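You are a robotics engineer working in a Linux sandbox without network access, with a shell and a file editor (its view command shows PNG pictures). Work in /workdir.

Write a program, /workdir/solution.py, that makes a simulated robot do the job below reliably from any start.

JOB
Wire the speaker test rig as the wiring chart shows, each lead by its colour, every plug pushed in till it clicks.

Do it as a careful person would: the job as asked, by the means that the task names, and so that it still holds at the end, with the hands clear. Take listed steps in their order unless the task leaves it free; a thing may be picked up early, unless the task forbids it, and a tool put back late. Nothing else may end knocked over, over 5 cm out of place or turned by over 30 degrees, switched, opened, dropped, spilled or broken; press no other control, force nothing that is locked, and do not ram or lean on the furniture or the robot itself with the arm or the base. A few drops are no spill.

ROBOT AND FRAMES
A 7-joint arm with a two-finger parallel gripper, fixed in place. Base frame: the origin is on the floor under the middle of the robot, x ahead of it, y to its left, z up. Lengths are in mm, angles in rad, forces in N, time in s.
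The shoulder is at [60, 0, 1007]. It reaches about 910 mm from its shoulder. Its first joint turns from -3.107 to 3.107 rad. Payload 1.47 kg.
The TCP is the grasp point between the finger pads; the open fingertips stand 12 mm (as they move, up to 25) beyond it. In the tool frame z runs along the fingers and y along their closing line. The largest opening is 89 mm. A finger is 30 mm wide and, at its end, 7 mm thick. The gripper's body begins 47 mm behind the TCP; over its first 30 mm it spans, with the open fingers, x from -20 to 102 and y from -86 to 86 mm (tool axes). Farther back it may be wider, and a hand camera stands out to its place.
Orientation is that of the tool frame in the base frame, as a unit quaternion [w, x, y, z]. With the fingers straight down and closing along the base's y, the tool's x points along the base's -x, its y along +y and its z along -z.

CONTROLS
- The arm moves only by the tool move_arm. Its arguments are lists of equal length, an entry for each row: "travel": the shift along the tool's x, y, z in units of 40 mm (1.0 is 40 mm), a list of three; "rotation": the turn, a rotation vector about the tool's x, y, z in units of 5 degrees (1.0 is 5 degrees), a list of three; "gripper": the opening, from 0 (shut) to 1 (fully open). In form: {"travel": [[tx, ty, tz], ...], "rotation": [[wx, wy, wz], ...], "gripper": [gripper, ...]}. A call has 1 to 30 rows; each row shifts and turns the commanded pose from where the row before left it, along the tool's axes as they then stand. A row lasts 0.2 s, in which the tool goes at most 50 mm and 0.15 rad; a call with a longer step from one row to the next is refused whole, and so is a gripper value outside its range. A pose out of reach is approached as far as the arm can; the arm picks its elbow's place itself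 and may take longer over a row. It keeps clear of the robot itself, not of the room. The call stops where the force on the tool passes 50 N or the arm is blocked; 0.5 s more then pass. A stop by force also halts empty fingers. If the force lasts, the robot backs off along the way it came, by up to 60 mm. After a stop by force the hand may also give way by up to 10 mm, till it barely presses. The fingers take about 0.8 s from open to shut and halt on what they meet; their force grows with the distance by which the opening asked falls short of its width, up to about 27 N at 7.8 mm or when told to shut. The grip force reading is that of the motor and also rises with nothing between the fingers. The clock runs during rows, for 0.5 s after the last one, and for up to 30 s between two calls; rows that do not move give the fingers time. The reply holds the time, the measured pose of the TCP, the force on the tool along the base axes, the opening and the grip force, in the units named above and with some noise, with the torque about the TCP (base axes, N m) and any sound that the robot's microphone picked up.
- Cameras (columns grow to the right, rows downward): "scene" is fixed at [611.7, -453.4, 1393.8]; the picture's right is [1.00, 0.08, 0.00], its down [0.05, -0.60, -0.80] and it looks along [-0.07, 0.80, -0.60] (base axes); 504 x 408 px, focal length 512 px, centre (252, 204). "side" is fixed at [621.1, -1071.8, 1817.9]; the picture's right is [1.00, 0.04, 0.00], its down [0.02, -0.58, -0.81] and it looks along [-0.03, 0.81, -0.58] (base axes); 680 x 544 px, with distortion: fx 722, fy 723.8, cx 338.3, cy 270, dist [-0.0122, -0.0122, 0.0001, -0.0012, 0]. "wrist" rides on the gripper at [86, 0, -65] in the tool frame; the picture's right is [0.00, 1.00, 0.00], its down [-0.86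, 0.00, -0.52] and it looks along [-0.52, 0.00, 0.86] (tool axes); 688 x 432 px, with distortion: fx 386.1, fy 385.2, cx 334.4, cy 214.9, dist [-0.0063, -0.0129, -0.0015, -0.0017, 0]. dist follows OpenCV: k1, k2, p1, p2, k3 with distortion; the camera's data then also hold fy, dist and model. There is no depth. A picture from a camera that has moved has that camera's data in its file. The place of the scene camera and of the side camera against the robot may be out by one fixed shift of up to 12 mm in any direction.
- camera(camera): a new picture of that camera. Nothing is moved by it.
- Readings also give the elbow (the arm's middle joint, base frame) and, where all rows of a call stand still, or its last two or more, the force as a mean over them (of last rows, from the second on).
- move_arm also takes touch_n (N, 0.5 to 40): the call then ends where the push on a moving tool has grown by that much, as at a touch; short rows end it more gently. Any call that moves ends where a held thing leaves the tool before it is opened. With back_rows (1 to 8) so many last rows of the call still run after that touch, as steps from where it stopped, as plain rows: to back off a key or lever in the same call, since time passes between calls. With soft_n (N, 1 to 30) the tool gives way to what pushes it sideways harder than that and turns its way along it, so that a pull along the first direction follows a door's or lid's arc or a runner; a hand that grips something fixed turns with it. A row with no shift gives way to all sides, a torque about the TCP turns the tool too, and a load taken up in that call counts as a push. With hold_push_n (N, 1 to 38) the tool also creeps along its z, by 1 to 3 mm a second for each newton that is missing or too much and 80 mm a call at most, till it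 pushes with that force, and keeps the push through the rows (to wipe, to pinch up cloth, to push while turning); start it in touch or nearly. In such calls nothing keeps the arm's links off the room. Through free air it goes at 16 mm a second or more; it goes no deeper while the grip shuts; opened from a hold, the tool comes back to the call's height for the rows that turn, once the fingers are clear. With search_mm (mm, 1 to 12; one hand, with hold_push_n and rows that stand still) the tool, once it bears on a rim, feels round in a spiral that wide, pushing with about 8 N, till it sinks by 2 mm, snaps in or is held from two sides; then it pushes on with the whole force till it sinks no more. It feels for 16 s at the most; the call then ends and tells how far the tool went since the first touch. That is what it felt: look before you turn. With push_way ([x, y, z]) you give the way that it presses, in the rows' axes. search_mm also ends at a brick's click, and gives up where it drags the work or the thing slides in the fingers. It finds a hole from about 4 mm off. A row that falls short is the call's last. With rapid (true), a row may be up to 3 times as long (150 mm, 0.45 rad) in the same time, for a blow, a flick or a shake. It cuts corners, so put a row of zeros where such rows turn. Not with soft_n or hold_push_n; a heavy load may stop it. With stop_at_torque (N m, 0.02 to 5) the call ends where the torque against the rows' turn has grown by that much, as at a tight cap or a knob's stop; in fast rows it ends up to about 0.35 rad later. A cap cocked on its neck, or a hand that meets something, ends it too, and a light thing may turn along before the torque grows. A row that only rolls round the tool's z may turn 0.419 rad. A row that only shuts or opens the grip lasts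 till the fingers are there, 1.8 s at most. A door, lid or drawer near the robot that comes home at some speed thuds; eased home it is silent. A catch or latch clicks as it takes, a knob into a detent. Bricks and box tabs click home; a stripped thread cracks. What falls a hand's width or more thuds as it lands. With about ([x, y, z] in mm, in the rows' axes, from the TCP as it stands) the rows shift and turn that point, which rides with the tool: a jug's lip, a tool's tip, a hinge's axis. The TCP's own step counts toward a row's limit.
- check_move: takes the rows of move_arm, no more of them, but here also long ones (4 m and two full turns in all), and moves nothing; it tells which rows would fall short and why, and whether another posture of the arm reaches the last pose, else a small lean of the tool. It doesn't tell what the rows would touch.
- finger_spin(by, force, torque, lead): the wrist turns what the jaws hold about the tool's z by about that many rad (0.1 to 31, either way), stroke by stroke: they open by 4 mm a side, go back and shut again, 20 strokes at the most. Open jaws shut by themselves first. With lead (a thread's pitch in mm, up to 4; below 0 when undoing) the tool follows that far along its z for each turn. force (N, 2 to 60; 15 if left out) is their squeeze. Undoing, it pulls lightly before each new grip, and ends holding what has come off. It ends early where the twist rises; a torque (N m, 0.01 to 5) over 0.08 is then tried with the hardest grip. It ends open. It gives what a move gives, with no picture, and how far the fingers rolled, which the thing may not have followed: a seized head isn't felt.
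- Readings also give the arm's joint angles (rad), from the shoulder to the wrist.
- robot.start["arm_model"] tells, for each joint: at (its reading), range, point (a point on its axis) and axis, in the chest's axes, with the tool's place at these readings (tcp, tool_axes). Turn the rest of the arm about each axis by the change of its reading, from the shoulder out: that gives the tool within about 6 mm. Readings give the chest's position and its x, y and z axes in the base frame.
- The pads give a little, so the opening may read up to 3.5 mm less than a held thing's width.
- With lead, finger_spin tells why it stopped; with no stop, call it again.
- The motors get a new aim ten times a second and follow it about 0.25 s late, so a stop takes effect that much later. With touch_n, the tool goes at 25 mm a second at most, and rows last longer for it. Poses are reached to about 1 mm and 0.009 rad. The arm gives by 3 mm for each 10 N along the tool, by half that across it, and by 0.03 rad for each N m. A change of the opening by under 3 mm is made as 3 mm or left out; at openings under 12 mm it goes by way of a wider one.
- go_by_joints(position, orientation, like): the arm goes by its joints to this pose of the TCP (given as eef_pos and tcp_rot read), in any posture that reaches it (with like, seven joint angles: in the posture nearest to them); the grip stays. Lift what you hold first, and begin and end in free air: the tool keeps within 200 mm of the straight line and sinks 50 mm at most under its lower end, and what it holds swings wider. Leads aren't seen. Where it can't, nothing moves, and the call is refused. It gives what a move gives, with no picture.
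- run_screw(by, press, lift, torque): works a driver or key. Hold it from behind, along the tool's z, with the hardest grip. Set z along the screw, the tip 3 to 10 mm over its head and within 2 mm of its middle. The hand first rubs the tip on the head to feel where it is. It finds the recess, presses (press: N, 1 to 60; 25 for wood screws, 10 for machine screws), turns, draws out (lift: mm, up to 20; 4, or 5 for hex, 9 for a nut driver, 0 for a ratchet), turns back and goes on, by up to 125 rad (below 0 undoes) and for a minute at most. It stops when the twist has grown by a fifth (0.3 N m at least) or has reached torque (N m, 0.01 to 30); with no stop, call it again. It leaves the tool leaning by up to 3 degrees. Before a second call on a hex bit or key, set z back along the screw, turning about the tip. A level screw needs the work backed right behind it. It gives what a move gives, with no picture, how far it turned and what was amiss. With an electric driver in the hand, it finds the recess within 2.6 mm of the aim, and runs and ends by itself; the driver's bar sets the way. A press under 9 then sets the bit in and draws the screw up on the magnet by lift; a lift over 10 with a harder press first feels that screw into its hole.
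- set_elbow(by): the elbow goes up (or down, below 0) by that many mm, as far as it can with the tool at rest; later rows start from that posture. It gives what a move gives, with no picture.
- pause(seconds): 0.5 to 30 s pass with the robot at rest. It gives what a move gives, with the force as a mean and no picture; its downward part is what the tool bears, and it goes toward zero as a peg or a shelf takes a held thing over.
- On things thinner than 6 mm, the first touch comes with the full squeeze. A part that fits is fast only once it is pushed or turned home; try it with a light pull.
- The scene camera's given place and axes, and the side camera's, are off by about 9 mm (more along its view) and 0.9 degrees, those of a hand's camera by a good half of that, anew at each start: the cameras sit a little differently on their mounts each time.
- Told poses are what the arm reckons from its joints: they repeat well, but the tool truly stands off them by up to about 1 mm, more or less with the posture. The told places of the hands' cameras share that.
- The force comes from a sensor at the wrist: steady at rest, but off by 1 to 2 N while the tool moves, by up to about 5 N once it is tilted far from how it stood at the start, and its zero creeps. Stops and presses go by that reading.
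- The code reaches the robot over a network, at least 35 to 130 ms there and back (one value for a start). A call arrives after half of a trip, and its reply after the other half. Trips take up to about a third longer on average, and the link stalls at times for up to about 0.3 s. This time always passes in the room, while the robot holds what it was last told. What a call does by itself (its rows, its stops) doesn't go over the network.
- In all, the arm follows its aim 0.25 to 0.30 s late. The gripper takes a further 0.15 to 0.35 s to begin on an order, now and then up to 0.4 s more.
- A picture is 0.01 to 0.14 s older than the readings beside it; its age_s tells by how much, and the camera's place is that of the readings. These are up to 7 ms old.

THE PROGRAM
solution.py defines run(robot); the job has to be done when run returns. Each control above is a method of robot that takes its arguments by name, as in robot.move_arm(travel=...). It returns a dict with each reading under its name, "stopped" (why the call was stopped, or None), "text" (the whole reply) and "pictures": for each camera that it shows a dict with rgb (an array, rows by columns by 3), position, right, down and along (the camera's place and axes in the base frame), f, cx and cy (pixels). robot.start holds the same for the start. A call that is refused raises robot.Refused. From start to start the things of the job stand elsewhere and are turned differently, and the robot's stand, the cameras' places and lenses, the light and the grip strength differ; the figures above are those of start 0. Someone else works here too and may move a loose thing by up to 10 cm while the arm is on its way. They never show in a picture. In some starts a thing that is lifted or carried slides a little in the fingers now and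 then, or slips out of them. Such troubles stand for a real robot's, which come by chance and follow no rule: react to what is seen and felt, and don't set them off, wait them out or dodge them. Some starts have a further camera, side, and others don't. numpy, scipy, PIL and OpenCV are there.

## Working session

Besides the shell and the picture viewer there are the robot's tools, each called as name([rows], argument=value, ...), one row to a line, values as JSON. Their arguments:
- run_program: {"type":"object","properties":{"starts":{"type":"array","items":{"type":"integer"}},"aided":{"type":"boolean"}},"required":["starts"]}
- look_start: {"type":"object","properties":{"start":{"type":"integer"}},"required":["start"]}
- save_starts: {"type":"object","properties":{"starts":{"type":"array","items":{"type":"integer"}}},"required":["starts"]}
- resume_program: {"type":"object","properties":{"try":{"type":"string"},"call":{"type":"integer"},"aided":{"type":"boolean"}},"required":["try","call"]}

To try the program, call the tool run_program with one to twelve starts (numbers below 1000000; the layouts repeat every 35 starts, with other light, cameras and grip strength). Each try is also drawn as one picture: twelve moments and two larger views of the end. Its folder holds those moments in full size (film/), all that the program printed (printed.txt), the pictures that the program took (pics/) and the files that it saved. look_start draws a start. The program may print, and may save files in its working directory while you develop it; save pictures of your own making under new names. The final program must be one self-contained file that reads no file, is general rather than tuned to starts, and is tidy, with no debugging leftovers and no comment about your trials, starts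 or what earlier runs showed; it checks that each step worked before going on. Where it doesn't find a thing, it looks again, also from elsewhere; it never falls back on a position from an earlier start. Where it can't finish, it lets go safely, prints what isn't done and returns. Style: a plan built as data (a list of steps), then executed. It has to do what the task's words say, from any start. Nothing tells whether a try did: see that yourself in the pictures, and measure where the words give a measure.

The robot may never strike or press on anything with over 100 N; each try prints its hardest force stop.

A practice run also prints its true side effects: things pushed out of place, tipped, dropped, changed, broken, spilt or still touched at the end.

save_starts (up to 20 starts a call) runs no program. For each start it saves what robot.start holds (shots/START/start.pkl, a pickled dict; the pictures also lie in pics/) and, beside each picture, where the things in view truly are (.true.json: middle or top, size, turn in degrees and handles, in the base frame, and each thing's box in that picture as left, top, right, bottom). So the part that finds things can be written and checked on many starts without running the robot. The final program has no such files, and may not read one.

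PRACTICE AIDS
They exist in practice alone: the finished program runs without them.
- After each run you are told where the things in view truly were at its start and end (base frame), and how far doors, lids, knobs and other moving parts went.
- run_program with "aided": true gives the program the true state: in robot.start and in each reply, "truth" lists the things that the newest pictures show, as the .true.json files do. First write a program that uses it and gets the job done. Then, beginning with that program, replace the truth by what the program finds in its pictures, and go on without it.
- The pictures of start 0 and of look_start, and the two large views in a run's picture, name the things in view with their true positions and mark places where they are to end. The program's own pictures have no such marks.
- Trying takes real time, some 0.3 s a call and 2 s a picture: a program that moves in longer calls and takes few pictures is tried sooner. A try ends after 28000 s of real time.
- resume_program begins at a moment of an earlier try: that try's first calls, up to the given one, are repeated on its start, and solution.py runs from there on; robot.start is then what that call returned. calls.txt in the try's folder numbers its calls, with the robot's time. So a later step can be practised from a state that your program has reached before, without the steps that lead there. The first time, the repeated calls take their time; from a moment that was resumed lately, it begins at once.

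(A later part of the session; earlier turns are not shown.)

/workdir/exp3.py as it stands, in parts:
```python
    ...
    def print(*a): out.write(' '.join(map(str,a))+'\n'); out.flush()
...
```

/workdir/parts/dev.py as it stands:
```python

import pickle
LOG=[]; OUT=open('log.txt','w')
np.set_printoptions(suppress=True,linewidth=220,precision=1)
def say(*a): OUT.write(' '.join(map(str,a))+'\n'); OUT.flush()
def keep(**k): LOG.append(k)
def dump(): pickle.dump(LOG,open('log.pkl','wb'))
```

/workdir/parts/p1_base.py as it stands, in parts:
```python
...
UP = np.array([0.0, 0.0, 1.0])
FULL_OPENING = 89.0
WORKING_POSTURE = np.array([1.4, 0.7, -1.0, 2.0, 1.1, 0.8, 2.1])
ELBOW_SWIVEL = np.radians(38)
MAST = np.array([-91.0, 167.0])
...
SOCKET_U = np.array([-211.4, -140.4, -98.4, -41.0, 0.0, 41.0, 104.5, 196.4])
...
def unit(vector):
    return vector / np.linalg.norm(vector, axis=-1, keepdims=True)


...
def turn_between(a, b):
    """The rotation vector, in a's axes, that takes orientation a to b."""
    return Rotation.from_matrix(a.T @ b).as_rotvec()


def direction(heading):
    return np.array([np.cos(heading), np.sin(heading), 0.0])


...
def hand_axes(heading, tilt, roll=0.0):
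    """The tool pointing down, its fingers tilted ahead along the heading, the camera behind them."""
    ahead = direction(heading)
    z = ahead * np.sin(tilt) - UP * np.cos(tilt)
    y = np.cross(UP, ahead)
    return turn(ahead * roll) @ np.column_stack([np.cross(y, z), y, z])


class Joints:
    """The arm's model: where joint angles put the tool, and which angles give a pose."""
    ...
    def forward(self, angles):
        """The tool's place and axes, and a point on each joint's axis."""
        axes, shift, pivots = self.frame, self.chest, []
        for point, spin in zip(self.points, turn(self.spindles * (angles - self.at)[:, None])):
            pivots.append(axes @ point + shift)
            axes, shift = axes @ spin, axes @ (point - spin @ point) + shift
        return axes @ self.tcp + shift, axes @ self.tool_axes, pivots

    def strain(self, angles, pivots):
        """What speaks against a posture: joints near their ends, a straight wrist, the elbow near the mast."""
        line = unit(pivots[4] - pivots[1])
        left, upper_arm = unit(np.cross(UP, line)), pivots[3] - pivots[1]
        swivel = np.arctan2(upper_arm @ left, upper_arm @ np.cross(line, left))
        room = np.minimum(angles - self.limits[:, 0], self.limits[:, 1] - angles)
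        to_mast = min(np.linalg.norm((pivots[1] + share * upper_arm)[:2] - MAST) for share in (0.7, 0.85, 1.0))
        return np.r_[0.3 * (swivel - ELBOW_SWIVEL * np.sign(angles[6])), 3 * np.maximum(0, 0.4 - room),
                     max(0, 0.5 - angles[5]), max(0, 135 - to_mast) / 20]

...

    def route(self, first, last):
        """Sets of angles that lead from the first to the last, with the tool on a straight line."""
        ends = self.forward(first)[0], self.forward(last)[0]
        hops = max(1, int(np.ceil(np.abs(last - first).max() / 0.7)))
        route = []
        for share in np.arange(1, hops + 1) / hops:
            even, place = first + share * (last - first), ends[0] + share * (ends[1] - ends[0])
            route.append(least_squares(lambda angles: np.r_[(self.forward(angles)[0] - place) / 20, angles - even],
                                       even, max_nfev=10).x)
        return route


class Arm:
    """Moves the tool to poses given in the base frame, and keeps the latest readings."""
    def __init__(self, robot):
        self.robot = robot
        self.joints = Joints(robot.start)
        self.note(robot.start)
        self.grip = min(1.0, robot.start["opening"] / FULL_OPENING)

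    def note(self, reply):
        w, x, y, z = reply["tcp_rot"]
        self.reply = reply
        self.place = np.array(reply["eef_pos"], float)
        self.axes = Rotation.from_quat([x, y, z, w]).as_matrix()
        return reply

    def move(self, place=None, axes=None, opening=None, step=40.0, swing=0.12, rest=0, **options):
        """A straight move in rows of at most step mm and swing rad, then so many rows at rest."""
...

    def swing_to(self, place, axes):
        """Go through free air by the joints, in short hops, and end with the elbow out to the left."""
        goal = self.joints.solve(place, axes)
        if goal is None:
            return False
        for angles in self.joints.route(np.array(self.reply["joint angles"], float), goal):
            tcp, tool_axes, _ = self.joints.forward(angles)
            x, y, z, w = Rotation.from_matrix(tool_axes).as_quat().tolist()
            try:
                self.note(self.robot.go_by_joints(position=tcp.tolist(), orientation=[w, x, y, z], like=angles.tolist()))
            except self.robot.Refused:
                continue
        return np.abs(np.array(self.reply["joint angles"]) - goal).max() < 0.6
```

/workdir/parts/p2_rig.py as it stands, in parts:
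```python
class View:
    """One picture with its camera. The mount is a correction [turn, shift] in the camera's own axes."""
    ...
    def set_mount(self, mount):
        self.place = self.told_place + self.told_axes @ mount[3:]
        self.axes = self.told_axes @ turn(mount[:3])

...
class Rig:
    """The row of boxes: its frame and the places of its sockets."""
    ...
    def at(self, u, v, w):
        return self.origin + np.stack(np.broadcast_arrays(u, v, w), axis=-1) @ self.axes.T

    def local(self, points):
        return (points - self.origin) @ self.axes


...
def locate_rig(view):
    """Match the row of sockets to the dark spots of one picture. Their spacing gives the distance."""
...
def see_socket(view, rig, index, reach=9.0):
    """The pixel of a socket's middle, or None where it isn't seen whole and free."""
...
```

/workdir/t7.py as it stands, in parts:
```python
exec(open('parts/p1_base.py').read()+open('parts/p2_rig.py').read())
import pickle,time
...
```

View /workdir/tmp/a.png

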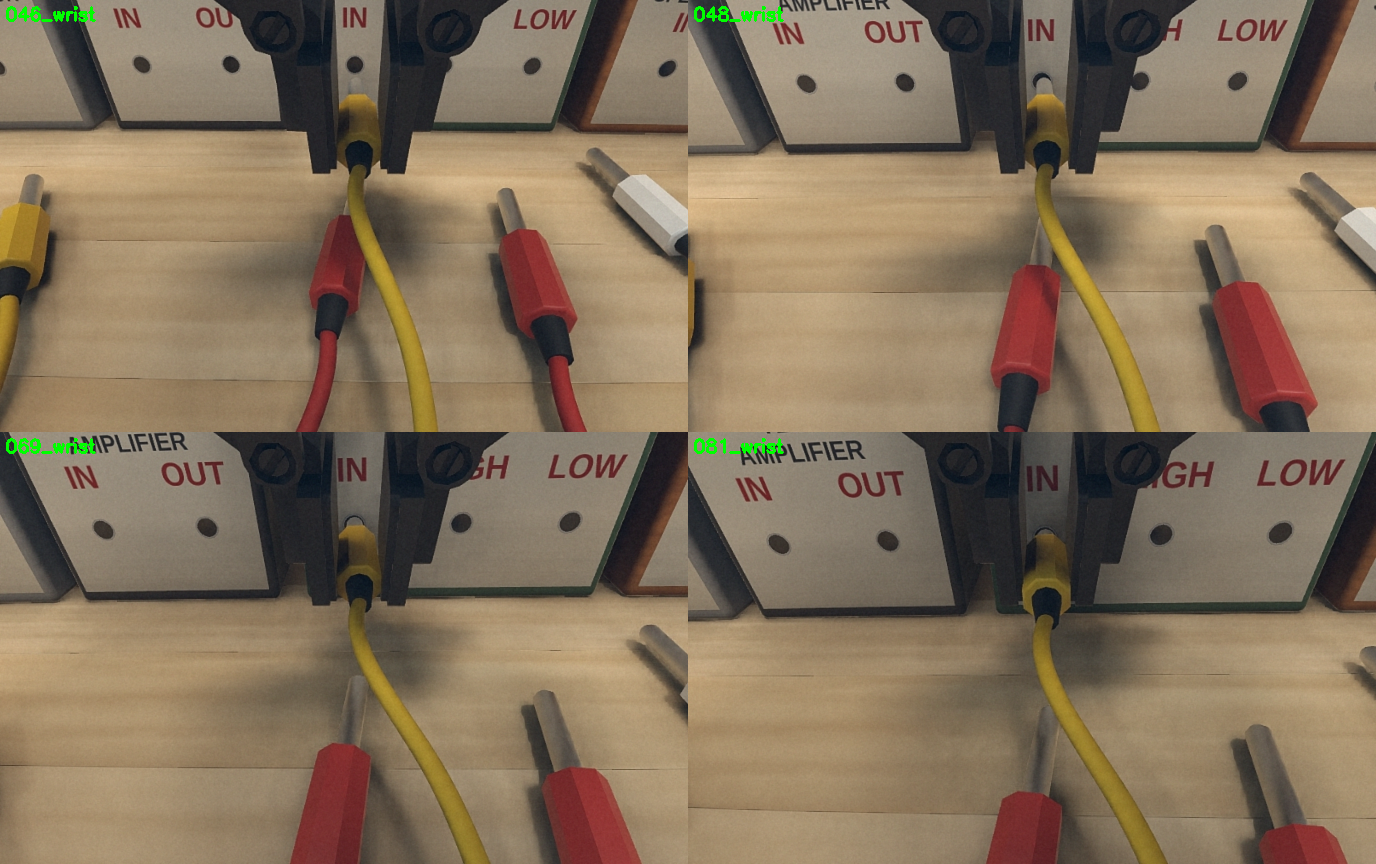

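View /workdir/runs/010_start0/film.png

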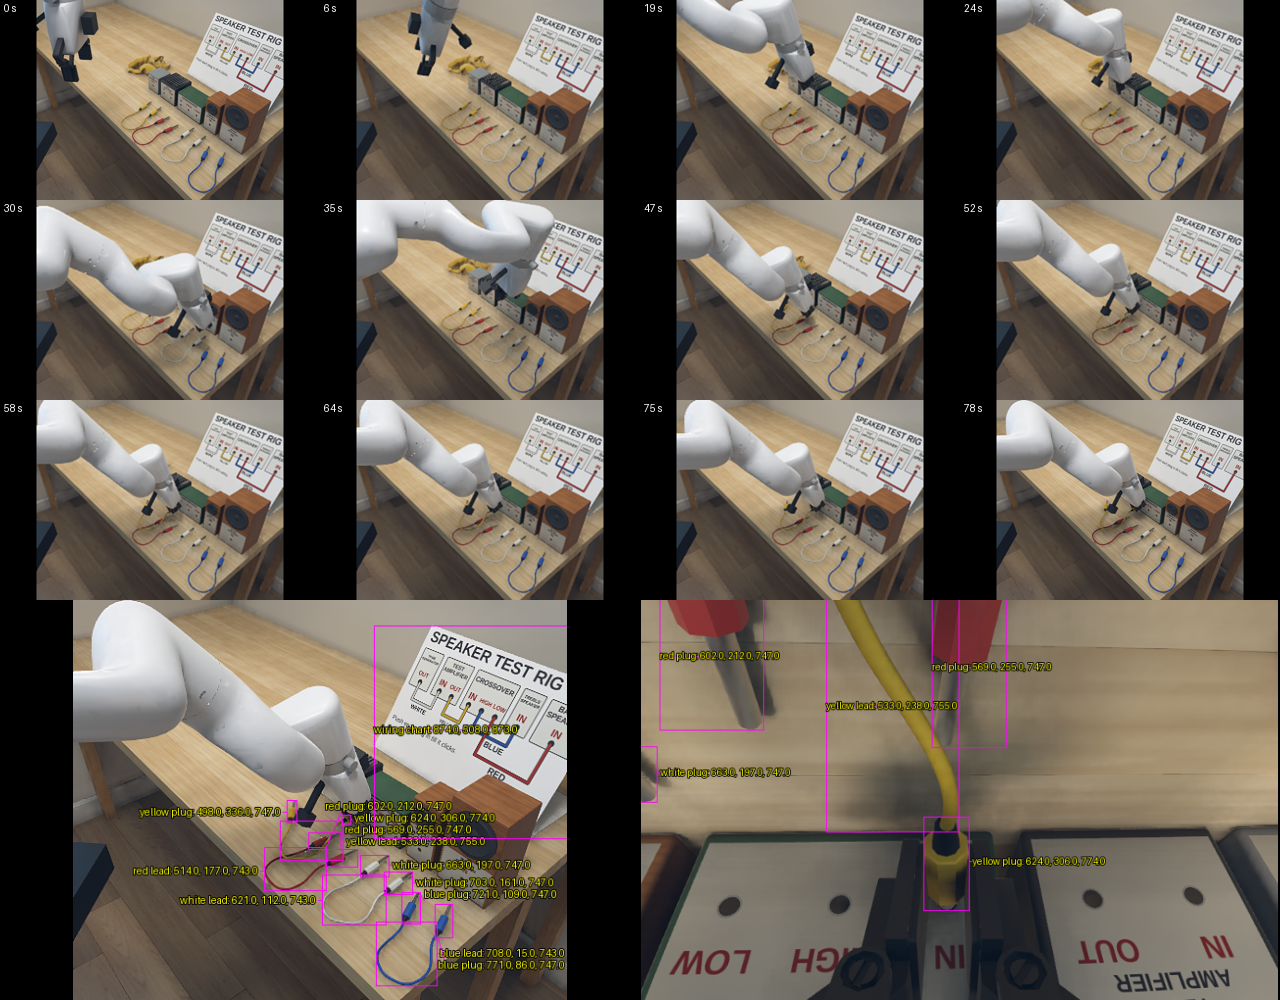

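```bash
cd /workdir && python3 - <<'EOF'
s=open('parts/p1_base.py').read()
a=s.index('    def strain(self'); b=s.index('    def route(self')
s=s[:a]+'''    def strain(self, angles, pivots, side):
        """What speaks against a posture: joints near their ends, a straight wrist, the elbow near the mast."""
        line = unit(pivots[4] - pivots[1])
        left, upper_arm = unit(np.cross(UP, line)), pivots[3] - pivots[1]
        swivel = np.arctan2(upper_arm @ left, upper_arm @ np.cross(line, left))
        room = np.minimum(angles - self.limits[:, 0], self.limits[:, 1] - angles)
        to_mast = min(np.linalg.norm((pivots[1] + share * upper_arm)[:2] - MAST) for share in (0.7, 0.85, 1.0))
        return np.r_[0.3 * (swivel - ELBOW_SWIVEL * side), 3 * np.maximum(0, 0.4 - room),
                     max(0, 0.5 - angles[5]), max(0, 135 - to_mast) / 20, 2 * max(0, 0.35 - angles[1])]

    def solve(self, place, axes, side):
        """The easiest posture for this pose with the elbow out to the left (1) or right (-1), and its strain."""
        def misses(angles):
            tcp, tool_axes, pivots = self.forward(angles)
            return np.r_[(tcp - place) / 5, 40 * turn_between(tool_axes, axes), self.strain(angles, pivots, side)]

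        bearing = np.arctan2(*(place - self.points[0] - self.chest)[1::-1])
        seed = np.array([bearing + 0.7 * side, 0.75, -side, 2.0, 1.2 * side, 0.7, 2.2 * side])
        bounds = self.limits[:, 0] + 0.03, self.limits[:, 1] - 0.03
        fit = least_squares(misses, seed, bounds=bounds, max_nfev=60, ftol=1e-4)
        reached = np.abs(fit.fun[:6]).max() < 0.5 and fit.x[6] * side > -0.5
        return fit.x, np.linalg.norm(fit.fun) if reached else np.inf

'''+s[b:]
s=s.replace('WORKING_POSTURE = np.array([1.4, 0.7, -1.0, 2.0, 1.1, 0.8, 2.1])\n','')
open('parts/p1_base.py','w').write(s)
EOF
cat > t6.py <<'EOF'
exec(open('parts/p1_base.py').read()+open('parts/p2_rig.py').read())
import pickle,time
np.set_printoptions(suppress=True,linewidth=220,precision=1)
J=Joints(pickle.load(open('shots/0/start.pkl','rb')))
poses=[(60,-110,30,-30,22),(60,-110,30,30,22),(114,-110,30,30,22),(60,-80,300,0,22),(-100,-60,300,0,22),(-240,-60,300,0,22),(-240,-60,300,20,10),(-240,-80,30,0,22),(-240,-80,30,20,22),(-280,-80,30,40,22),(-280,-80,30,-20,22),(-211,-30,56,0,22),(-140,-30,56,0,22),(-98,-30,56,0,22),(-41,-30,56,0,22),(-120,-110,30,-30,22),(-120,-110,30,30,22),(-40,-110,30,-30,22),(196,-30,56,0,24),(230,-110,30,30,22),(230,-110,30,-30,22),(196,-70,300,0,22)]
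Os=[(485,250),(510,295),(585,360),(665,285),(628,113),(540,170)]
print(' '*28,*['%-11s'%str(o) for o in Os]); t0=time.time()
for u,v,w,dh,t in poses:
    row=[]
    for O in Os:
        rig=Rig([*O,740],np.radians(45))
        row.append('%4.1f %4.1f  '%tuple(J.solve(rig.at(u,v,w),hand_axes(rig.heading+np.radians(dh),np.radians(t)),s)[1] for s in (1,-1)))
    print('%-28s'%str((u,v,w,dh,t)),*row)
print((time.time()-t0)/len(poses)/12)
EOF
python3 t6.py
```

```text
                             (485, 250)  (510, 295)  (585, 360)  (665, 285)  (628, 113)  (540, 170) 
(60, -110, 30, -30, 22)       0.0  0.0    0.0  0.0    0.0  0.0    0.0  0.0    0.0  0.0    0.0  0.0  
(60, -110, 30, 30, 22)        0.0  1.0    0.0  inf    0.0  inf    0.0  inf    0.0  1.5    0.0  1.2  
(114, -110, 30, 30, 22)       0.0  1.1    0.0  inf    0.0  inf    0.0  inf    0.0  1.7    0.0  1.3  
(60, -80, 300, 0, 22)         0.2  0.4    0.1  0.3    0.0  0.4    0.0  1.0    0.0  inf    0.0  0.9  
(-100, -60, 300, 0, 22)       1.4  0.0    1.6  0.0    0.2  0.0    0.0  0.2    0.1  0.5    0.3  0.2  
(-240, -60, 300, 0, 22)       1.8  0.0    2.0  0.0    inf  0.0    0.5  0.0    1.1  0.1    2.1  0.0  
(-240, -60, 300, 20, 10)      1.5  0.1    1.3  0.1    0.0  0.2    0.0  0.5    1.3  0.5    1.5  0.2  
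(-240, -80, 30, 0, 22)        0.6  0.0    0.6  0.0    0.2  0.0    0.0  0.0    0.1  0.0    0.4  0.0  
(-240, -80, 30, 20, 22)       0.4  0.0    0.3  0.0    0.1  0.0    0.0  0.0    0.0  0.4    0.2  0.0  
(-280, -80, 30, 40, 22)       0.3  0.0    0.2  0.0    0.1  0.3    0.0  1.0    0.0  inf    0.2  0.3  
(-280, -80, 30, -20, 22)      0.9  0.0    inf  0.0    inf  0.0    0.9  0.0    0.4  0.0    inf  0.0  
(-211, -30, 56, 0, 22)        0.4  0.0    0.4  0.0    0.0  0.0    0.0  0.0    0.0  0.0    0.3  0.0  
(-140, -30, 56, 0, 22)        0.3  0.0    0.2  0.0    0.0  0.0    0.0  0.0    0.0  0.1    0.1  0.0  
(-98, -30, 56, 0, 22)         0.2  0.0    0.1  0.0    0.0  0.0    0.0  0.0    0.0  0.3    0.0  0.0  
(-41, -30, 56, 0, 22)         0.0  0.0    0.0  0.0    0.0  0.0    0.0  0.2    0.0  0.8    0.0  0.0  
(-120, -110, 30, -30, 22)     1.0  0.0    inf  0.0    1.2  0.0    0.0  0.0    0.0  0.0    0.4  0.0  
(-120, -110, 30, 30, 22)      0.1  0.3    0.1  0.2    0.0  0.5    0.0  inf    0.0  1.1    0.0  inf  
(-40, -110, 30, -30, 22)      0.4  0.0    0.3  0.0    0.0  0.0    0.0  0.0    0.0  0.0    0.0  0.0  
(196, -30, 56, 0, 24)         0.0  1.1    0.0  0.9    0.0  1.1    0.0  inf    0.0  inf    0.0  inf  
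(230, -110, 30, 30, 22)       0.0  1.4    0.0  1.4    0.0  inf    0.0  inf    0.0  inf    0.0  1.7  
(230, -110, 30, -30, 22)      0.0  0.0    0.0  0.0    0.0  0.0    0.0  0.1    0.0  0.9    0.0  0.2  
(196, -70, 300, 0, 22)        0.9  1.1    0.0  1.0    0.0  1.3    0.0  inf    0.0  inf    0.0  inf  
0.0602067970868313
```

```bash
cd /workdir && python3 - <<'EOF'
s=open('parts/p1_base.py').read()
a=s.index('    def swing_to(self')
s=s[:a]+'''    def hop(self, place, axes, angles):
        x, y, z, w = Rotation.from_matrix(axes).as_quat().tolist()
        try:
            self.note(self.robot.go_by_joints(position=place.tolist(), orientation=[w, x, y, z], like=angles.tolist()))
        except self.robot.Refused:
            return False
        return True

    def go(self, place, axes):
        """Go through free air by the joints, in short hops along the straight line, to an easy posture."""
        goal, _ = self.joints.solve(place, axes, self.side)
        for angles in self.joints.route(self.angles, goal)[:-1]:
            self.hop(*self.joints.forward(angles)[:2], angles)
        if not self.hop(place, axes, goal):
            self.move(place, axes)
        return np.linalg.norm(self.place - place) < 5 and np.linalg.norm(turn_between(self.axes, axes)) < 0.05
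'''
s=s.replace('''        self.axes = Rotation.from_quat([x, y, z, w]).as_matrix()
        return reply''','''        self.axes = Rotation.from_quat([x, y, z, w]).as_matrix()
        self.angles = np.array(reply["joint angles"], float)
        return reply''').replace('''        self.note(robot.start)
''','''        self.note(robot.start)
        self.side = 1
''')
open('parts/p1_base.py','w').write(s)
EOF
cat > exp5.py <<'EOF'

def adjust(sightings, rig, mount):
    def misses(x):
        trial = Rig(x[6:9], x[9] / 100)
        errors = [x[:3] / 3, x[3:6] / 15]
        for view, numbers, pixels in sightings:
            view.set_mount(x[:6] * [.01, .01, .01, 1, 1, 1])
            errors.append((view.pixels(trial.sockets[numbers]) - pixels).ravel())
        return np.concatenate(errors)
    fit = least_squares(misses, np.r_[mount * [100, 100, 100, 1, 1, 1], rig.origin, rig.heading * 100], loss="soft_l1")
    say('BA rms',np.sqrt(np.mean(fit.fun[6:]**2)).round(2),fit.x)
    return Rig(fit.x[6:9], fit.x[9] / 100), fit.x[:6] * [.01, .01, .01, 1, 1, 1]

def run(robot):
    arm=Arm(robot); r=np.radians
    def look(tag):
        rep=robot.camera(camera='wrist'); keep(tag=tag,pic=rep['pictures']['wrist'],place=arm.place,axes=arm.axes,opening=arm.reply['opening'],truth=rep.get('truth')); return View(rep['pictures']['wrist'])
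    az=r(28)
    arm.go(direction(az)*500+UP*1030,hand_axes(az+r(12),r(12)))
    arm.move(direction(az)*430+UP*1020,hand_axes(az+r(12),r(28)),opening=0,rest=1)
    rig=locate_rig(look('first')); S=[]
    for (u,v,w,dh,tilt,roll) in [(0,-130,220,0,20,0),(-130,-110,150,-15,20,0),(-100,-70,100,0,25,20),(-100,-50,150,10,-5,-15),(0,-60,100,0,22,0),(30,-70,130,0,30,-25),(120,-80,100,0,22,0),(170,-110,140,40,20,0),(60,-110,200,0,0,20),(0,-120,120,0,35,0)]:
        ok=arm.go(rig.at(u,v,w),hand_axes(rig.heading+r(dh),r(tilt),r(roll))); say(ok,arm.angles,arm.reply['time'])
        V=look('cal'); o=[(i,see_socket(V,rig,i)) for i in range(8)]; o=[a for a in o if a[1] is not None]
        if o: S.append((V,np.array([a[0] for a in o]),np.array([a[1] for a in o])))
    rig,mount=adjust(S,rig,np.zeros(6)); keep(tag='rig',origin=rig.origin,heading=rig.heading,mount=mount)
    def st(tag): say(tag,rig.local(arm.place),'F',np.array(arm.reply['wrist_force'])@rig.axes,'M',np.round(np.array(arm.reply['moment'])@rig.axes,2).tolist(),arm.reply['opening'],arm.angles[[0,1,5,6]],arm.reply['stopped'] or '',{k:v for k,v in arm.reply.items() if k not in('time','eef_pos','tcp_rot','wrist_force','moment','opening','gripper_force','joint angles','elbow','chest position','chest axes','stopped','text','pictures','truth','mean force',"joints allow a turn about the tool's z of")} or '')
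    def plugs():
        say('   truth',*[(rig.local(np.array(t['centre'])),t['yaw'],t['tilt']) for t in LOG[-1]['truth'] if t['name']=='yellow plug' and t['centre'][2]>755])
    T=sorted([t for t in robot.start['truth'] if t['name']=='yellow plug'],key=lambda t:rig.local(np.array(t['centre']))[0])[1]
    c=np.array(T['centre']); h=r(T['yaw']+90); R=hand_axes(h,r(22)); p=c-direction(h)*19; p[2]=rig.table+29.5
    arm.go(p+UP*60,R); arm.move(p+UP*60,R,opening=30,rest=2); look('above'); arm.move(p,R,step=15); st('down'); arm.move(opening=0,rest=1); st('shut'); look('held')
    arm.move(p+UP*50,R,step=15); R=hand_axes(rig.heading,r(22))
    u=SOCKET_U[3]; w=33+22.7
    arm.go(rig.at(u,-56-25,w),R); st('front'); look('front'); plugs()
    arm.move(rig.at(u,-56-4,w),R,step=10,rest=3); st('front'); look('front'); plugs()
    dump()
    for k in range(17):
        arm.move(rig.at(u,-56+2*k,w),R,step=2,rest=2); st('push %d'%k)
        if k%3==0: look('push'); plugs()
        if arm.reply['stopped']: break
    look('end'); plugs()
    dump()
EOF
cat parts/p1_base.py parts/p2_rig.py parts/dev.py exp5.py > solution.py
```

```text
(no output)
```

run_program(starts=[0], aided=true)

```text
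start 0: the program ran to its end; ended at 80 s after 71 calls; force stops 0; side effects: rig yellow lead b is still touched; picture: runs/011_start0/film.png
truly, at the start (base frame, mm): white lead middle [621.0, 112.0, 743.0]; white plug middle [663.0, 197.0, 747.0], turned -43.0 degrees; white plug middle [703.0, 161.0, 747.0], turned -43.0 degrees; yellow lead middle [462.0, 245.0, 743.0]; yellow plug middle [495.0, 334.0, 747.0], turned -37.0 degrees; yellow plug middle [538.0, 301.0, 747.0], turned -37.0 degrees; blue lead middle [708.0, 15.0, 743.0]; blue plug middle [721.0, 109.0, 747.0], turned -25.0 degrees; blue plug middle [771.0, 86.0, 747.0], turned -25.0 degrees; red lead middle [514.0, 177.0, 743.0]; red plug middle [569.0, 255.0, 747.0], turned -52.0 degrees; red plug middle [602.0, 212.0, 747.0], turned -52.0 degrees
truly, at the end (base frame, mm): white lead middle [621.0, 112.0, 743.0]; white plug middle [663.0, 197.0, 747.0], turned -43.0 degrees; white plug middle [703.0, 161.0, 747.0], turned -43.0 degrees; yellow lead middle [541.0, 244.0, 756.0]; yellow plug middle [497.0, 337.0, 747.0], turned 3.0 degrees; yellow plug middle [633.0, 316.0, 774.0], turned -44.0 degrees; blue lead middle [708.0, 15.0, 743.0]; blue plug middle [721.0, 109.0, 747.0], turned -25.0 degrees; blue plug middle [771.0, 86.0, 747.0], turned -25.0 degrees; red lead middle [514.0, 177.0, 743.0]; red plug middle [569.0, 255.0, 747.0], turned -52.0 degrees; red plug middle [602.0, 212.0, 747.0], turned -52.0 degrees; wiring chart middle [874.0, 508.0, 873.0], turned -48.0 degrees; duster middle [477.0, 631.0, 759.0], its own corners [[571.0, 670.0, 741.0], [511.0, 570.0, 741.0], [402.0, 644.0, 748.0], [482.0, 707.0, 751.0]], 18% lying open
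```

```bash
cd /workdir && cat runs/011_start0/log.txt
```

```text
True [ 1.6  0.6 -1.5  2.   0.9  1.   2.1] 20.6
True [ 2.   0.6 -1.4  2.2  1.   0.7  2.6] 22.4
True [ 1.4  0.7 -1.1  2.   1.4  1.   2. ] 24.2
True [ 1.4  0.8 -1.   1.6  0.4  1.1  2.6] 27.3
True [ 1.2  0.7 -1.   1.9  1.2  0.8  2. ] 30.3
True [ 1.5  0.9 -1.2  2.   1.6  0.4  1.6] 31.8
True [ 0.9  0.8 -1.   1.7  1.2  0.9  1.8] 33.6
True [ 0.5  0.9 -0.8  1.3  1.   1.3  1.3] 35.3
True [ 0.7  0.8 -0.9  1.2  0.8  1.7  2.2] 38.3
True [ 1.5  0.6 -1.2  2.2  1.6  0.7  1.5] 41.7
BA rms 0.25 [  0.9   0.6  -0.    0.6   4.3  -1.5 665.8 290.8 739.6  78.5]
down [ -93.5 -101.5   29.2] F [0.3 0.1 0.4] M [-0.04, 0.04, 0.03] 29.9 [1.5 0.7 0.7 1.7]  
shut [ -93.5 -101.8   29.1] F [0.4 0.2 0.3] M [-0.04, 0.04, 0.03] 13.9 [1.5 0.7 0.7 1.7]  
front [-40.8 -81.1  55.6] F [ 0.1  0.4 -0.1] M [-0.05, 0.01, 0.01] 13.9 [1.4 0.8 0.7 1.9]  
   truth (array([-39.6, -62. ,  34.4]), -45.0, 90)
front [-40.8 -60.3  55.5] F [-0.1  0.2 -0.4] M [-0.03, -0.01, 0.0] 13.9 [1.3 0.8 0.7 1.9]  
   truth (array([-40.3, -41.5,  33.4]), -45.0, 90)
push 0 [-41.4 -55.5  55.7] F [ 0.1  0.2 -0.1] M [-0.04, 0.01, 0.01] 13.9 [1.3 0.8 0.7 1.9]  
   truth (array([-41. , -36.5,  34.4]), -45.0, 90)
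push 1 [-41.1 -53.6  56.1] F [0.1 0.3 0. ] M [-0.06, 0.03, 0.02] 13.9 [1.3 0.8 0.7 2. ]  
push 2 [-41.2 -52.9  55.5] F [-0.5  0.1 -0.2] M [-0.06, 0.04, 0.05] 13.9 [1.3 0.8 0.7 1.9]  
push 3 [-41.4 -49.5  55.5] F [-1.2  0.5  0.1] M [-0.03, 0.06, 0.09] 13.9 [1.3 0.8 0.7 1.9]  
   truth (array([-41. , -30.9,  34.4]), -45.0, 90)
push 4 [-41.5 -48.3  55.3] F [-2.6 -0.6  0.5] M [-0.02, 0.08, 0.15] 13.9 [1.3 0.8 0.7 2. ]  
push 5 [-41.2 -46.2  55.6] F [-3.7 -1.  -0.4] M [-0.09, 0.09, 0.19] 13.9 [1.3 0.9 0.7 2. ]  
push 6 [-41.3 -44.5  55.6] F [-3.8 -1.8 -0.8] M [-0.11, 0.11, 0.22] 13.9 [1.3 0.9 0.7 2. ]  
   truth (array([-41. , -25.2,  34.4]), -44.0, 91)
push 7 [-41.3 -42.8  55.6] F [-4.4 -4.5  0.2] M [-0.13, 0.13, 0.23] 13.9 [1.3 0.9 0.7 2. ]  
push 8 [-40.9 -40.7  55.4] F [-5.3 -5.4  0. ] M [-0.18, 0.15, 0.25] 13.9 [1.3 0.9 0.8 2. ]  
push 9 [-41.  -38.7  55.5] F [-5.1 -6.2  0.4] M [-0.16, 0.13, 0.21] 13.9 [1.3 0.9 0.8 2. ]  
   truth (array([-41. , -19.6,  34.4]), -44.0, 91)
push 10 [-41.2 -37.2  55.5] F [-5.8 -9.2  1.4] M [-0.27, 0.16, 0.21] 13.9 [1.3 0.9 0.8 2. ]  
push 11 [-41.5 -35.3  55.5] F [ -7.1 -12.7   2.4] M [-0.31, 0.2, 0.25] 13.9 [1.3 0.9 0.8 2. ]  
push 12 [-41.3 -34.1  55.5] F [ -8.9 -17.4   3. ] M [-0.42, 0.24, 0.21] 13.9 [1.3 0.9 0.8 2. ]  
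   truth (array([-40.3, -16. ,  34.4]), -44.0, 90)
push 13 [-41.3 -31.7  55.3] F [ -9.7 -20.2   4.6] M [-0.48, 0.23, 0.23] 13.9 [1.3 0.9 0.8 2. ]  
push 14 [-41.4 -26.1  55.4] F [ -8.8 -17.1   1.7] M [-0.47, 0.22, 0.18] 13.9 [1.3 0.9 0.8 2. ]  
push 15 [-41.4 -25.1  55.5] F [ -8.1 -13.9   1. ] M [-0.33, 0.18, 0.21] 13.9 [1.3 0.9 0.8 2. ]  
   truth (array([-41. ,  -6.8,  34.4]), -44.0, 90)
push 16 [-41.1 -23.7  55.6] F [ -9.  -14.9   1.6] M [-0.33, 0.22, 0.22] 13.9 [1.3 0.9 0.8 2. ]  {'heard': 'snap'}
   truth (array([-41. ,  -5.4,  34.4]), -44.0, 90)
```

```bash
cd /workdir && sed -n 38,50p runs/011_start0/calls.txt | tr '\n' ';'; python3 -c "
import pickle
L=pickle.load(open('runs/011_start0/log.pkl','rb')); print([l for l in L if l['tag']=='rig'])"
cat > exp6.py <<'EOF'

def run(robot):
    arm=Arm(robot); r=np.radians; arm.grip=0
    rig=Rig([665.8,290.8,739.6],0.785)
    R=hand_axes(rig.heading,r(22)); u=SOCKET_U[3]; w=55.7
    def st(tag): say(tag,rig.local(arm.place)-[u,0,w],'F',np.array(arm.reply['wrist_force'])@rig.axes,'M',np.round(np.array(arm.reply['moment'])@rig.axes,2).tolist(),arm.reply['opening'],(arm.reply['stopped'] or '')[:20],arm.reply.get('heard',''))
    for du,dw in [(0,0),(-1,0),(-2,0),(-3,0),(-4,0),(1,0),(2,0),(3,0),(-1,1),(-1,2),(-1,3),(-1,-1),(-1,-2),(-1,-3)]:
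        arm.move(rig.at(u+du,-60,w+dw),R,step=5,rest=2)
        arm.move(rig.at(u+du,-45,w+dw),R,step=1,touch_n=7,rest=2); st((du,dw))
        arm.move(rig.at(u+du,-60,w+dw),R,step=5)
    rep=robot.camera(camera='wrist'); say([(rig.local(np.array(t['centre']))-rig.local(arm.place),t['yaw'],t['tilt']) for t in rep['truth'] if t['name']=='yellow plug'])
EOF
cat parts/p1_base.py parts/p2_rig.py parts/dev.py exp6.py > solution.py
```

```text
38 46.1 s move_arm;39 46.2 s camera;40 47.9 s move_arm;41 49.5 s move_arm;42 49.7 s camera;43 51.2 s move_arm;44 52.3 s go_by_joints;45 52.4 s camera;46 54.3 s move_arm;47 54.5 s camera;48 56.2 s move_arm;49 56.3 s camera;50 57.6 s move_arm;[{'tag': 'rig', 'origin': array([665.80591829, 290.82786352, 739.61086883]), 'heading': np.float64(0.784894953727123), 'mount': array([ 9.45205594e-03,  5.51553542e-03, -2.56999797e-04,  6.18056410e-01,
        4.26396261e+00, -1.45725381e+00])}]
```

resume_program(try="011_start0", call=47, aided=true)

```text
start 0: the program ran to its end; ended at 139 s after 43 calls; force stops 0; side effects: rig yellow lead b is still touched; picture: runs/012_start0/film.png
truly, at the start (base frame, mm): white lead middle [621.0, 112.0, 743.0]; white plug middle [663.0, 197.0, 747.0], turned -43.0 degrees; white plug middle [703.0, 161.0, 747.0], turned -43.0 degrees; yellow lead middle [462.0, 245.0, 743.0]; yellow plug middle [495.0, 334.0, 747.0], turned -37.0 degrees; yellow plug middle [538.0, 301.0, 747.0], turned -37.0 degrees; blue lead middle [708.0, 15.0, 743.0]; blue plug middle [721.0, 109.0, 747.0], turned -25.0 degrees; blue plug middle [771.0, 86.0, 747.0], turned -25.0 degrees; red lead middle [514.0, 177.0, 743.0]; red plug middle [569.0, 255.0, 747.0], turned -52.0 degrees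; red plug middle [602.0, 212.0, 747.0], turned -52.0 degrees
truly, at the end (base frame, mm): white lead middle [621.0, 112.0, 743.0]; white plug middle [663.0, 197.0, 747.0], turned -43.0 degrees; white plug middle [703.0, 161.0, 747.0], turned -43.0 degrees; yellow lead middle [518.0, 233.0, 755.0]; yellow plug middle [497.0, 336.0, 747.0], turned -4.0 degrees; yellow plug middle [608.0, 292.0, 770.0], turned -45.0 degrees; blue lead middle [708.0, 15.0, 743.0]; blue plug middle [721.0, 109.0, 747.0], turned -25.0 degrees; blue plug middle [771.0, 86.0, 747.0], turned -25.0 degrees; red lead middle [514.0, 177.0, 743.0]; red plug middle [569.0, 255.0, 747.0], turned -52.0 degrees; red plug middle [602.0, 212.0, 747.0], turned -52.0 degrees; wiring chart middle [874.0, 508.0, 873.0], turned -48.0 degrees; duster middle [477.0, 631.0, 759.0], its own corners [[571.0, 670.0, 741.0], [511.0, 570.0, 741.0], [402.0, 644.0, 748.0], [482.0, 707.0, 751.0]], 18% lying open
```

```bash
cd /workdir && cat $(ls -d runs/* | tail -1)/log.txt
```

```text
(0, 0) [ -0.8 -44.4  -0.7] F [-2.3 -1.3  0. ] M [-0.06, 0.06, 0.14] 13.9  
(-1, 0) [ -1.2 -45.2  -0.5] F [ 0.8 -0.2  0.1] M [-0.05, -0.01, -0.02] 13.9  
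(-2, 0) [ -1.8 -45.4   0.3] F [ 2.4 -0.7 -1.3] M [-0.14, -0.01, -0.09] 13.9  
(-3, 0) [ -2.3 -45.6  -0.3] F [ 1.1 -0.3  0.6] M [-0.01, 0.01, -0.02] 13.9  
(-4, 0) [ -2.5 -45.9  -0.1] F [ 3.3 -0.8 -0.3] M [-0.04, -0.04, -0.12] 13.9  
(1, 0) [  2.  -54.6  -0. ] F [ 0.1 -0.4 -0.2] M [-0.06, 0.04, 0.02] 13.9 stopped in row 11: t 
(2, 0) [  2.3 -54.7  -1. ] F [ 0.1 -0.1  0.3] M [-0.06, 0.02, 0.02] 13.9 stopped in row 10: t 
(3, 0) [  2.9 -54.5   0.1] F [ 0.1 -0.3  0.2] M [-0.05, 0.01, 0.02] 13.9 stopped in row 11: t 
(-1, 1) [ -1.5 -45.2   0.7] F [ 0.1 -0.3  0.1] M [-0.07, 0.01, 0.02] 13.9  
(-1, 2) [ -1.1 -45.1   1.1] F [-1.3 -0.   0.3] M [-0.03, 0.06, 0.1] 13.9  
(-1, 3) [ -0.8 -45.5   2.2] F [ 1.  -1.1  0.2] M [-0.04, 0.01, -0.02] 13.9  
(-1, -1) [ -0.4 -54.5  -1.9] F [ 0.2 -0.1  0.1] M [-0.06, 0.02, 0.02] 13.9 stopped in row 10: t 
(-1, -2) [ -1.1 -54.8  -2.9] F [ 0.4 -0.2  0.4] M [-0.05, 0.06, 0.03] 13.9 stopped in row 11: t 
(-1, -3) [ -1.2 -54.7  -3.7] F [ 0.4 -0.4  0.4] M [-0.05, 0.05, 0.03] 13.9 stopped in row 10: t 
[(array([-109. ,  -28.3,  -45.8]), -4.0, 90), (array([  0.6,  19.2, -22.8]), -45.0, 87)]
```

```bash
cd /workdir && python3 - <<'EOF'
import cv2,numpy as np,pickle
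exec(open('parts/p1_base.py').read()+open('parts/p2_rig.py').read())
tiles=[]
for k in range(40):
    S=pickle.load(open(f'shots/{k}/start.pkl','rb'))
    import json
    T=json.load(open(f'shots/{k}/pics/000_scene.true.json'))['things']
    im=np.asarray(S['pictures']['scene']['rgb'])
    b=np.array([t['box'] for t in T if 'plug' in t['name'] or 'lead' in t['name']]); 
    x0,y0,x1,y1=max(0,b[:,0].min()-10),max(0,b[:,1].min()-25),b[:,2].max()+10,b[:,3].max()+10
    t=cv2.resize(im[y0:y1,x0:x1,::-1],(240,190),interpolation=cv2.INTER_AREA); cv2.putText(t,str(k),(3,15),0,.5,(0,255,0),2); tiles.append(t)
cv2.imwrite('tmp/a.png',np.vstack([np.hstack(tiles[i*8:i*8+8]) for i in range(5)]))
EOF
```

```text
Traceback (most recent call last):
  File "<stdin>", line 9, in <module>
KeyError: 'box'
```

View /workdir/tmp/a.png

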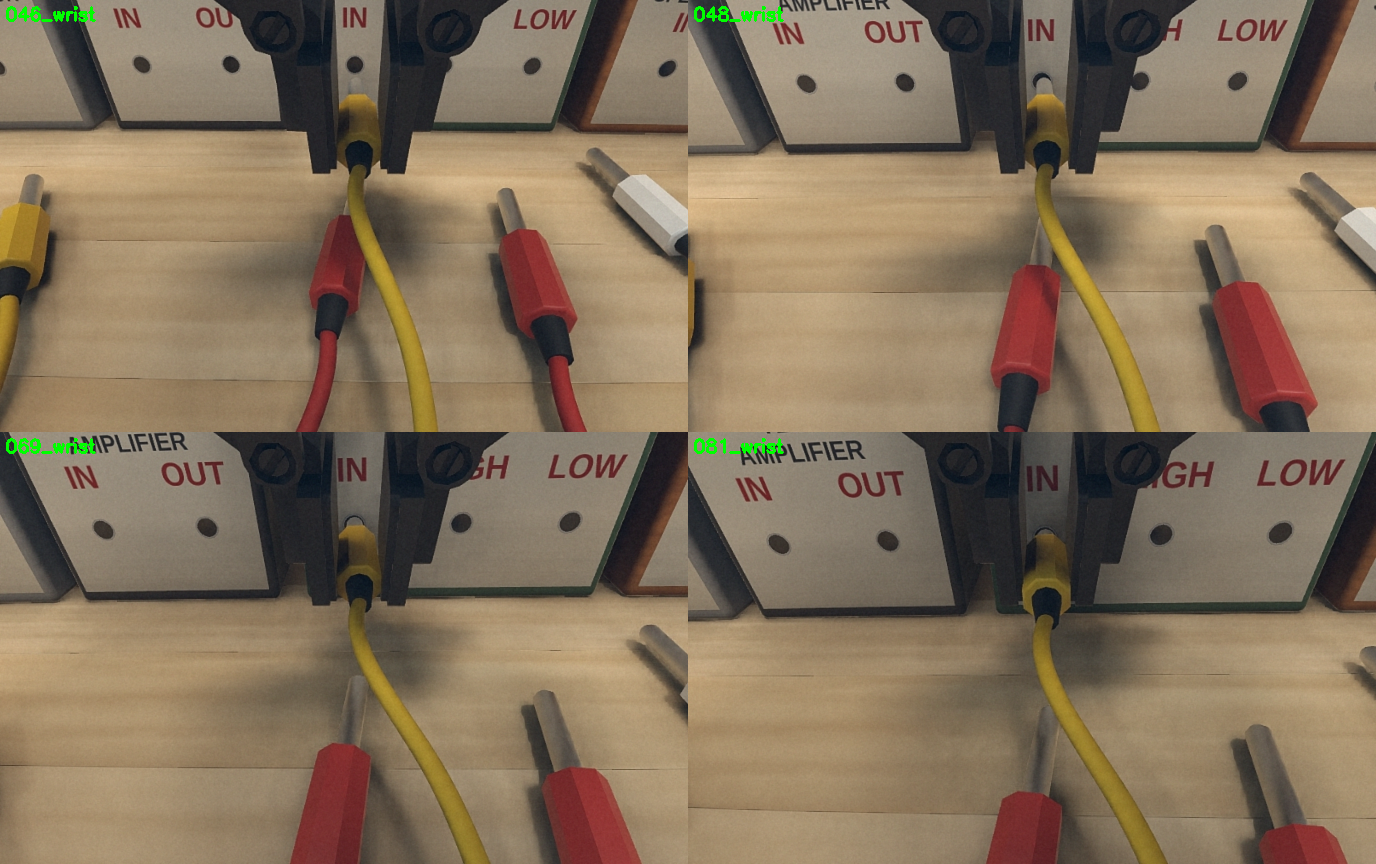

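```bash
cd /workdir && python3 - <<'EOF'
import cv2,numpy as np,pickle,json
tiles=[]
for k in range(40):
    S=pickle.load(open(f'shots/{k}/start.pkl','rb'))
    T=json.load(open(f'shots/{k}/pics/000_scene.true.json'))['things']
    im=np.asarray(S['pictures']['scene']['rgb'])
    b=np.array([t['box'] for t in T if 'box' in t and ('plug' in t['name'] or 'lead' in t['name'])]).reshape(-1,4)
    x0,y0,x1,y1=(max(0,b[:,0].min()-10),max(0,b[:,1].min()-25),b[:,2].max()+10,b[:,3].max()+10) if len(b) else (0,0,500,400)
    t=cv2.resize(im[y0:y1,x0:x1,::-1],(240,190),interpolation=cv2.INTER_AREA); cv2.putText(t,str(k),(3,15),0,.5,(0,255,0),2); tiles.append(t)
cv2.imwrite('tmp/c.png',np.vstack([np.hstack(tiles[i*8:i*8+8]) for i in range(5)]))
EOF
```

```text
(no output)
```

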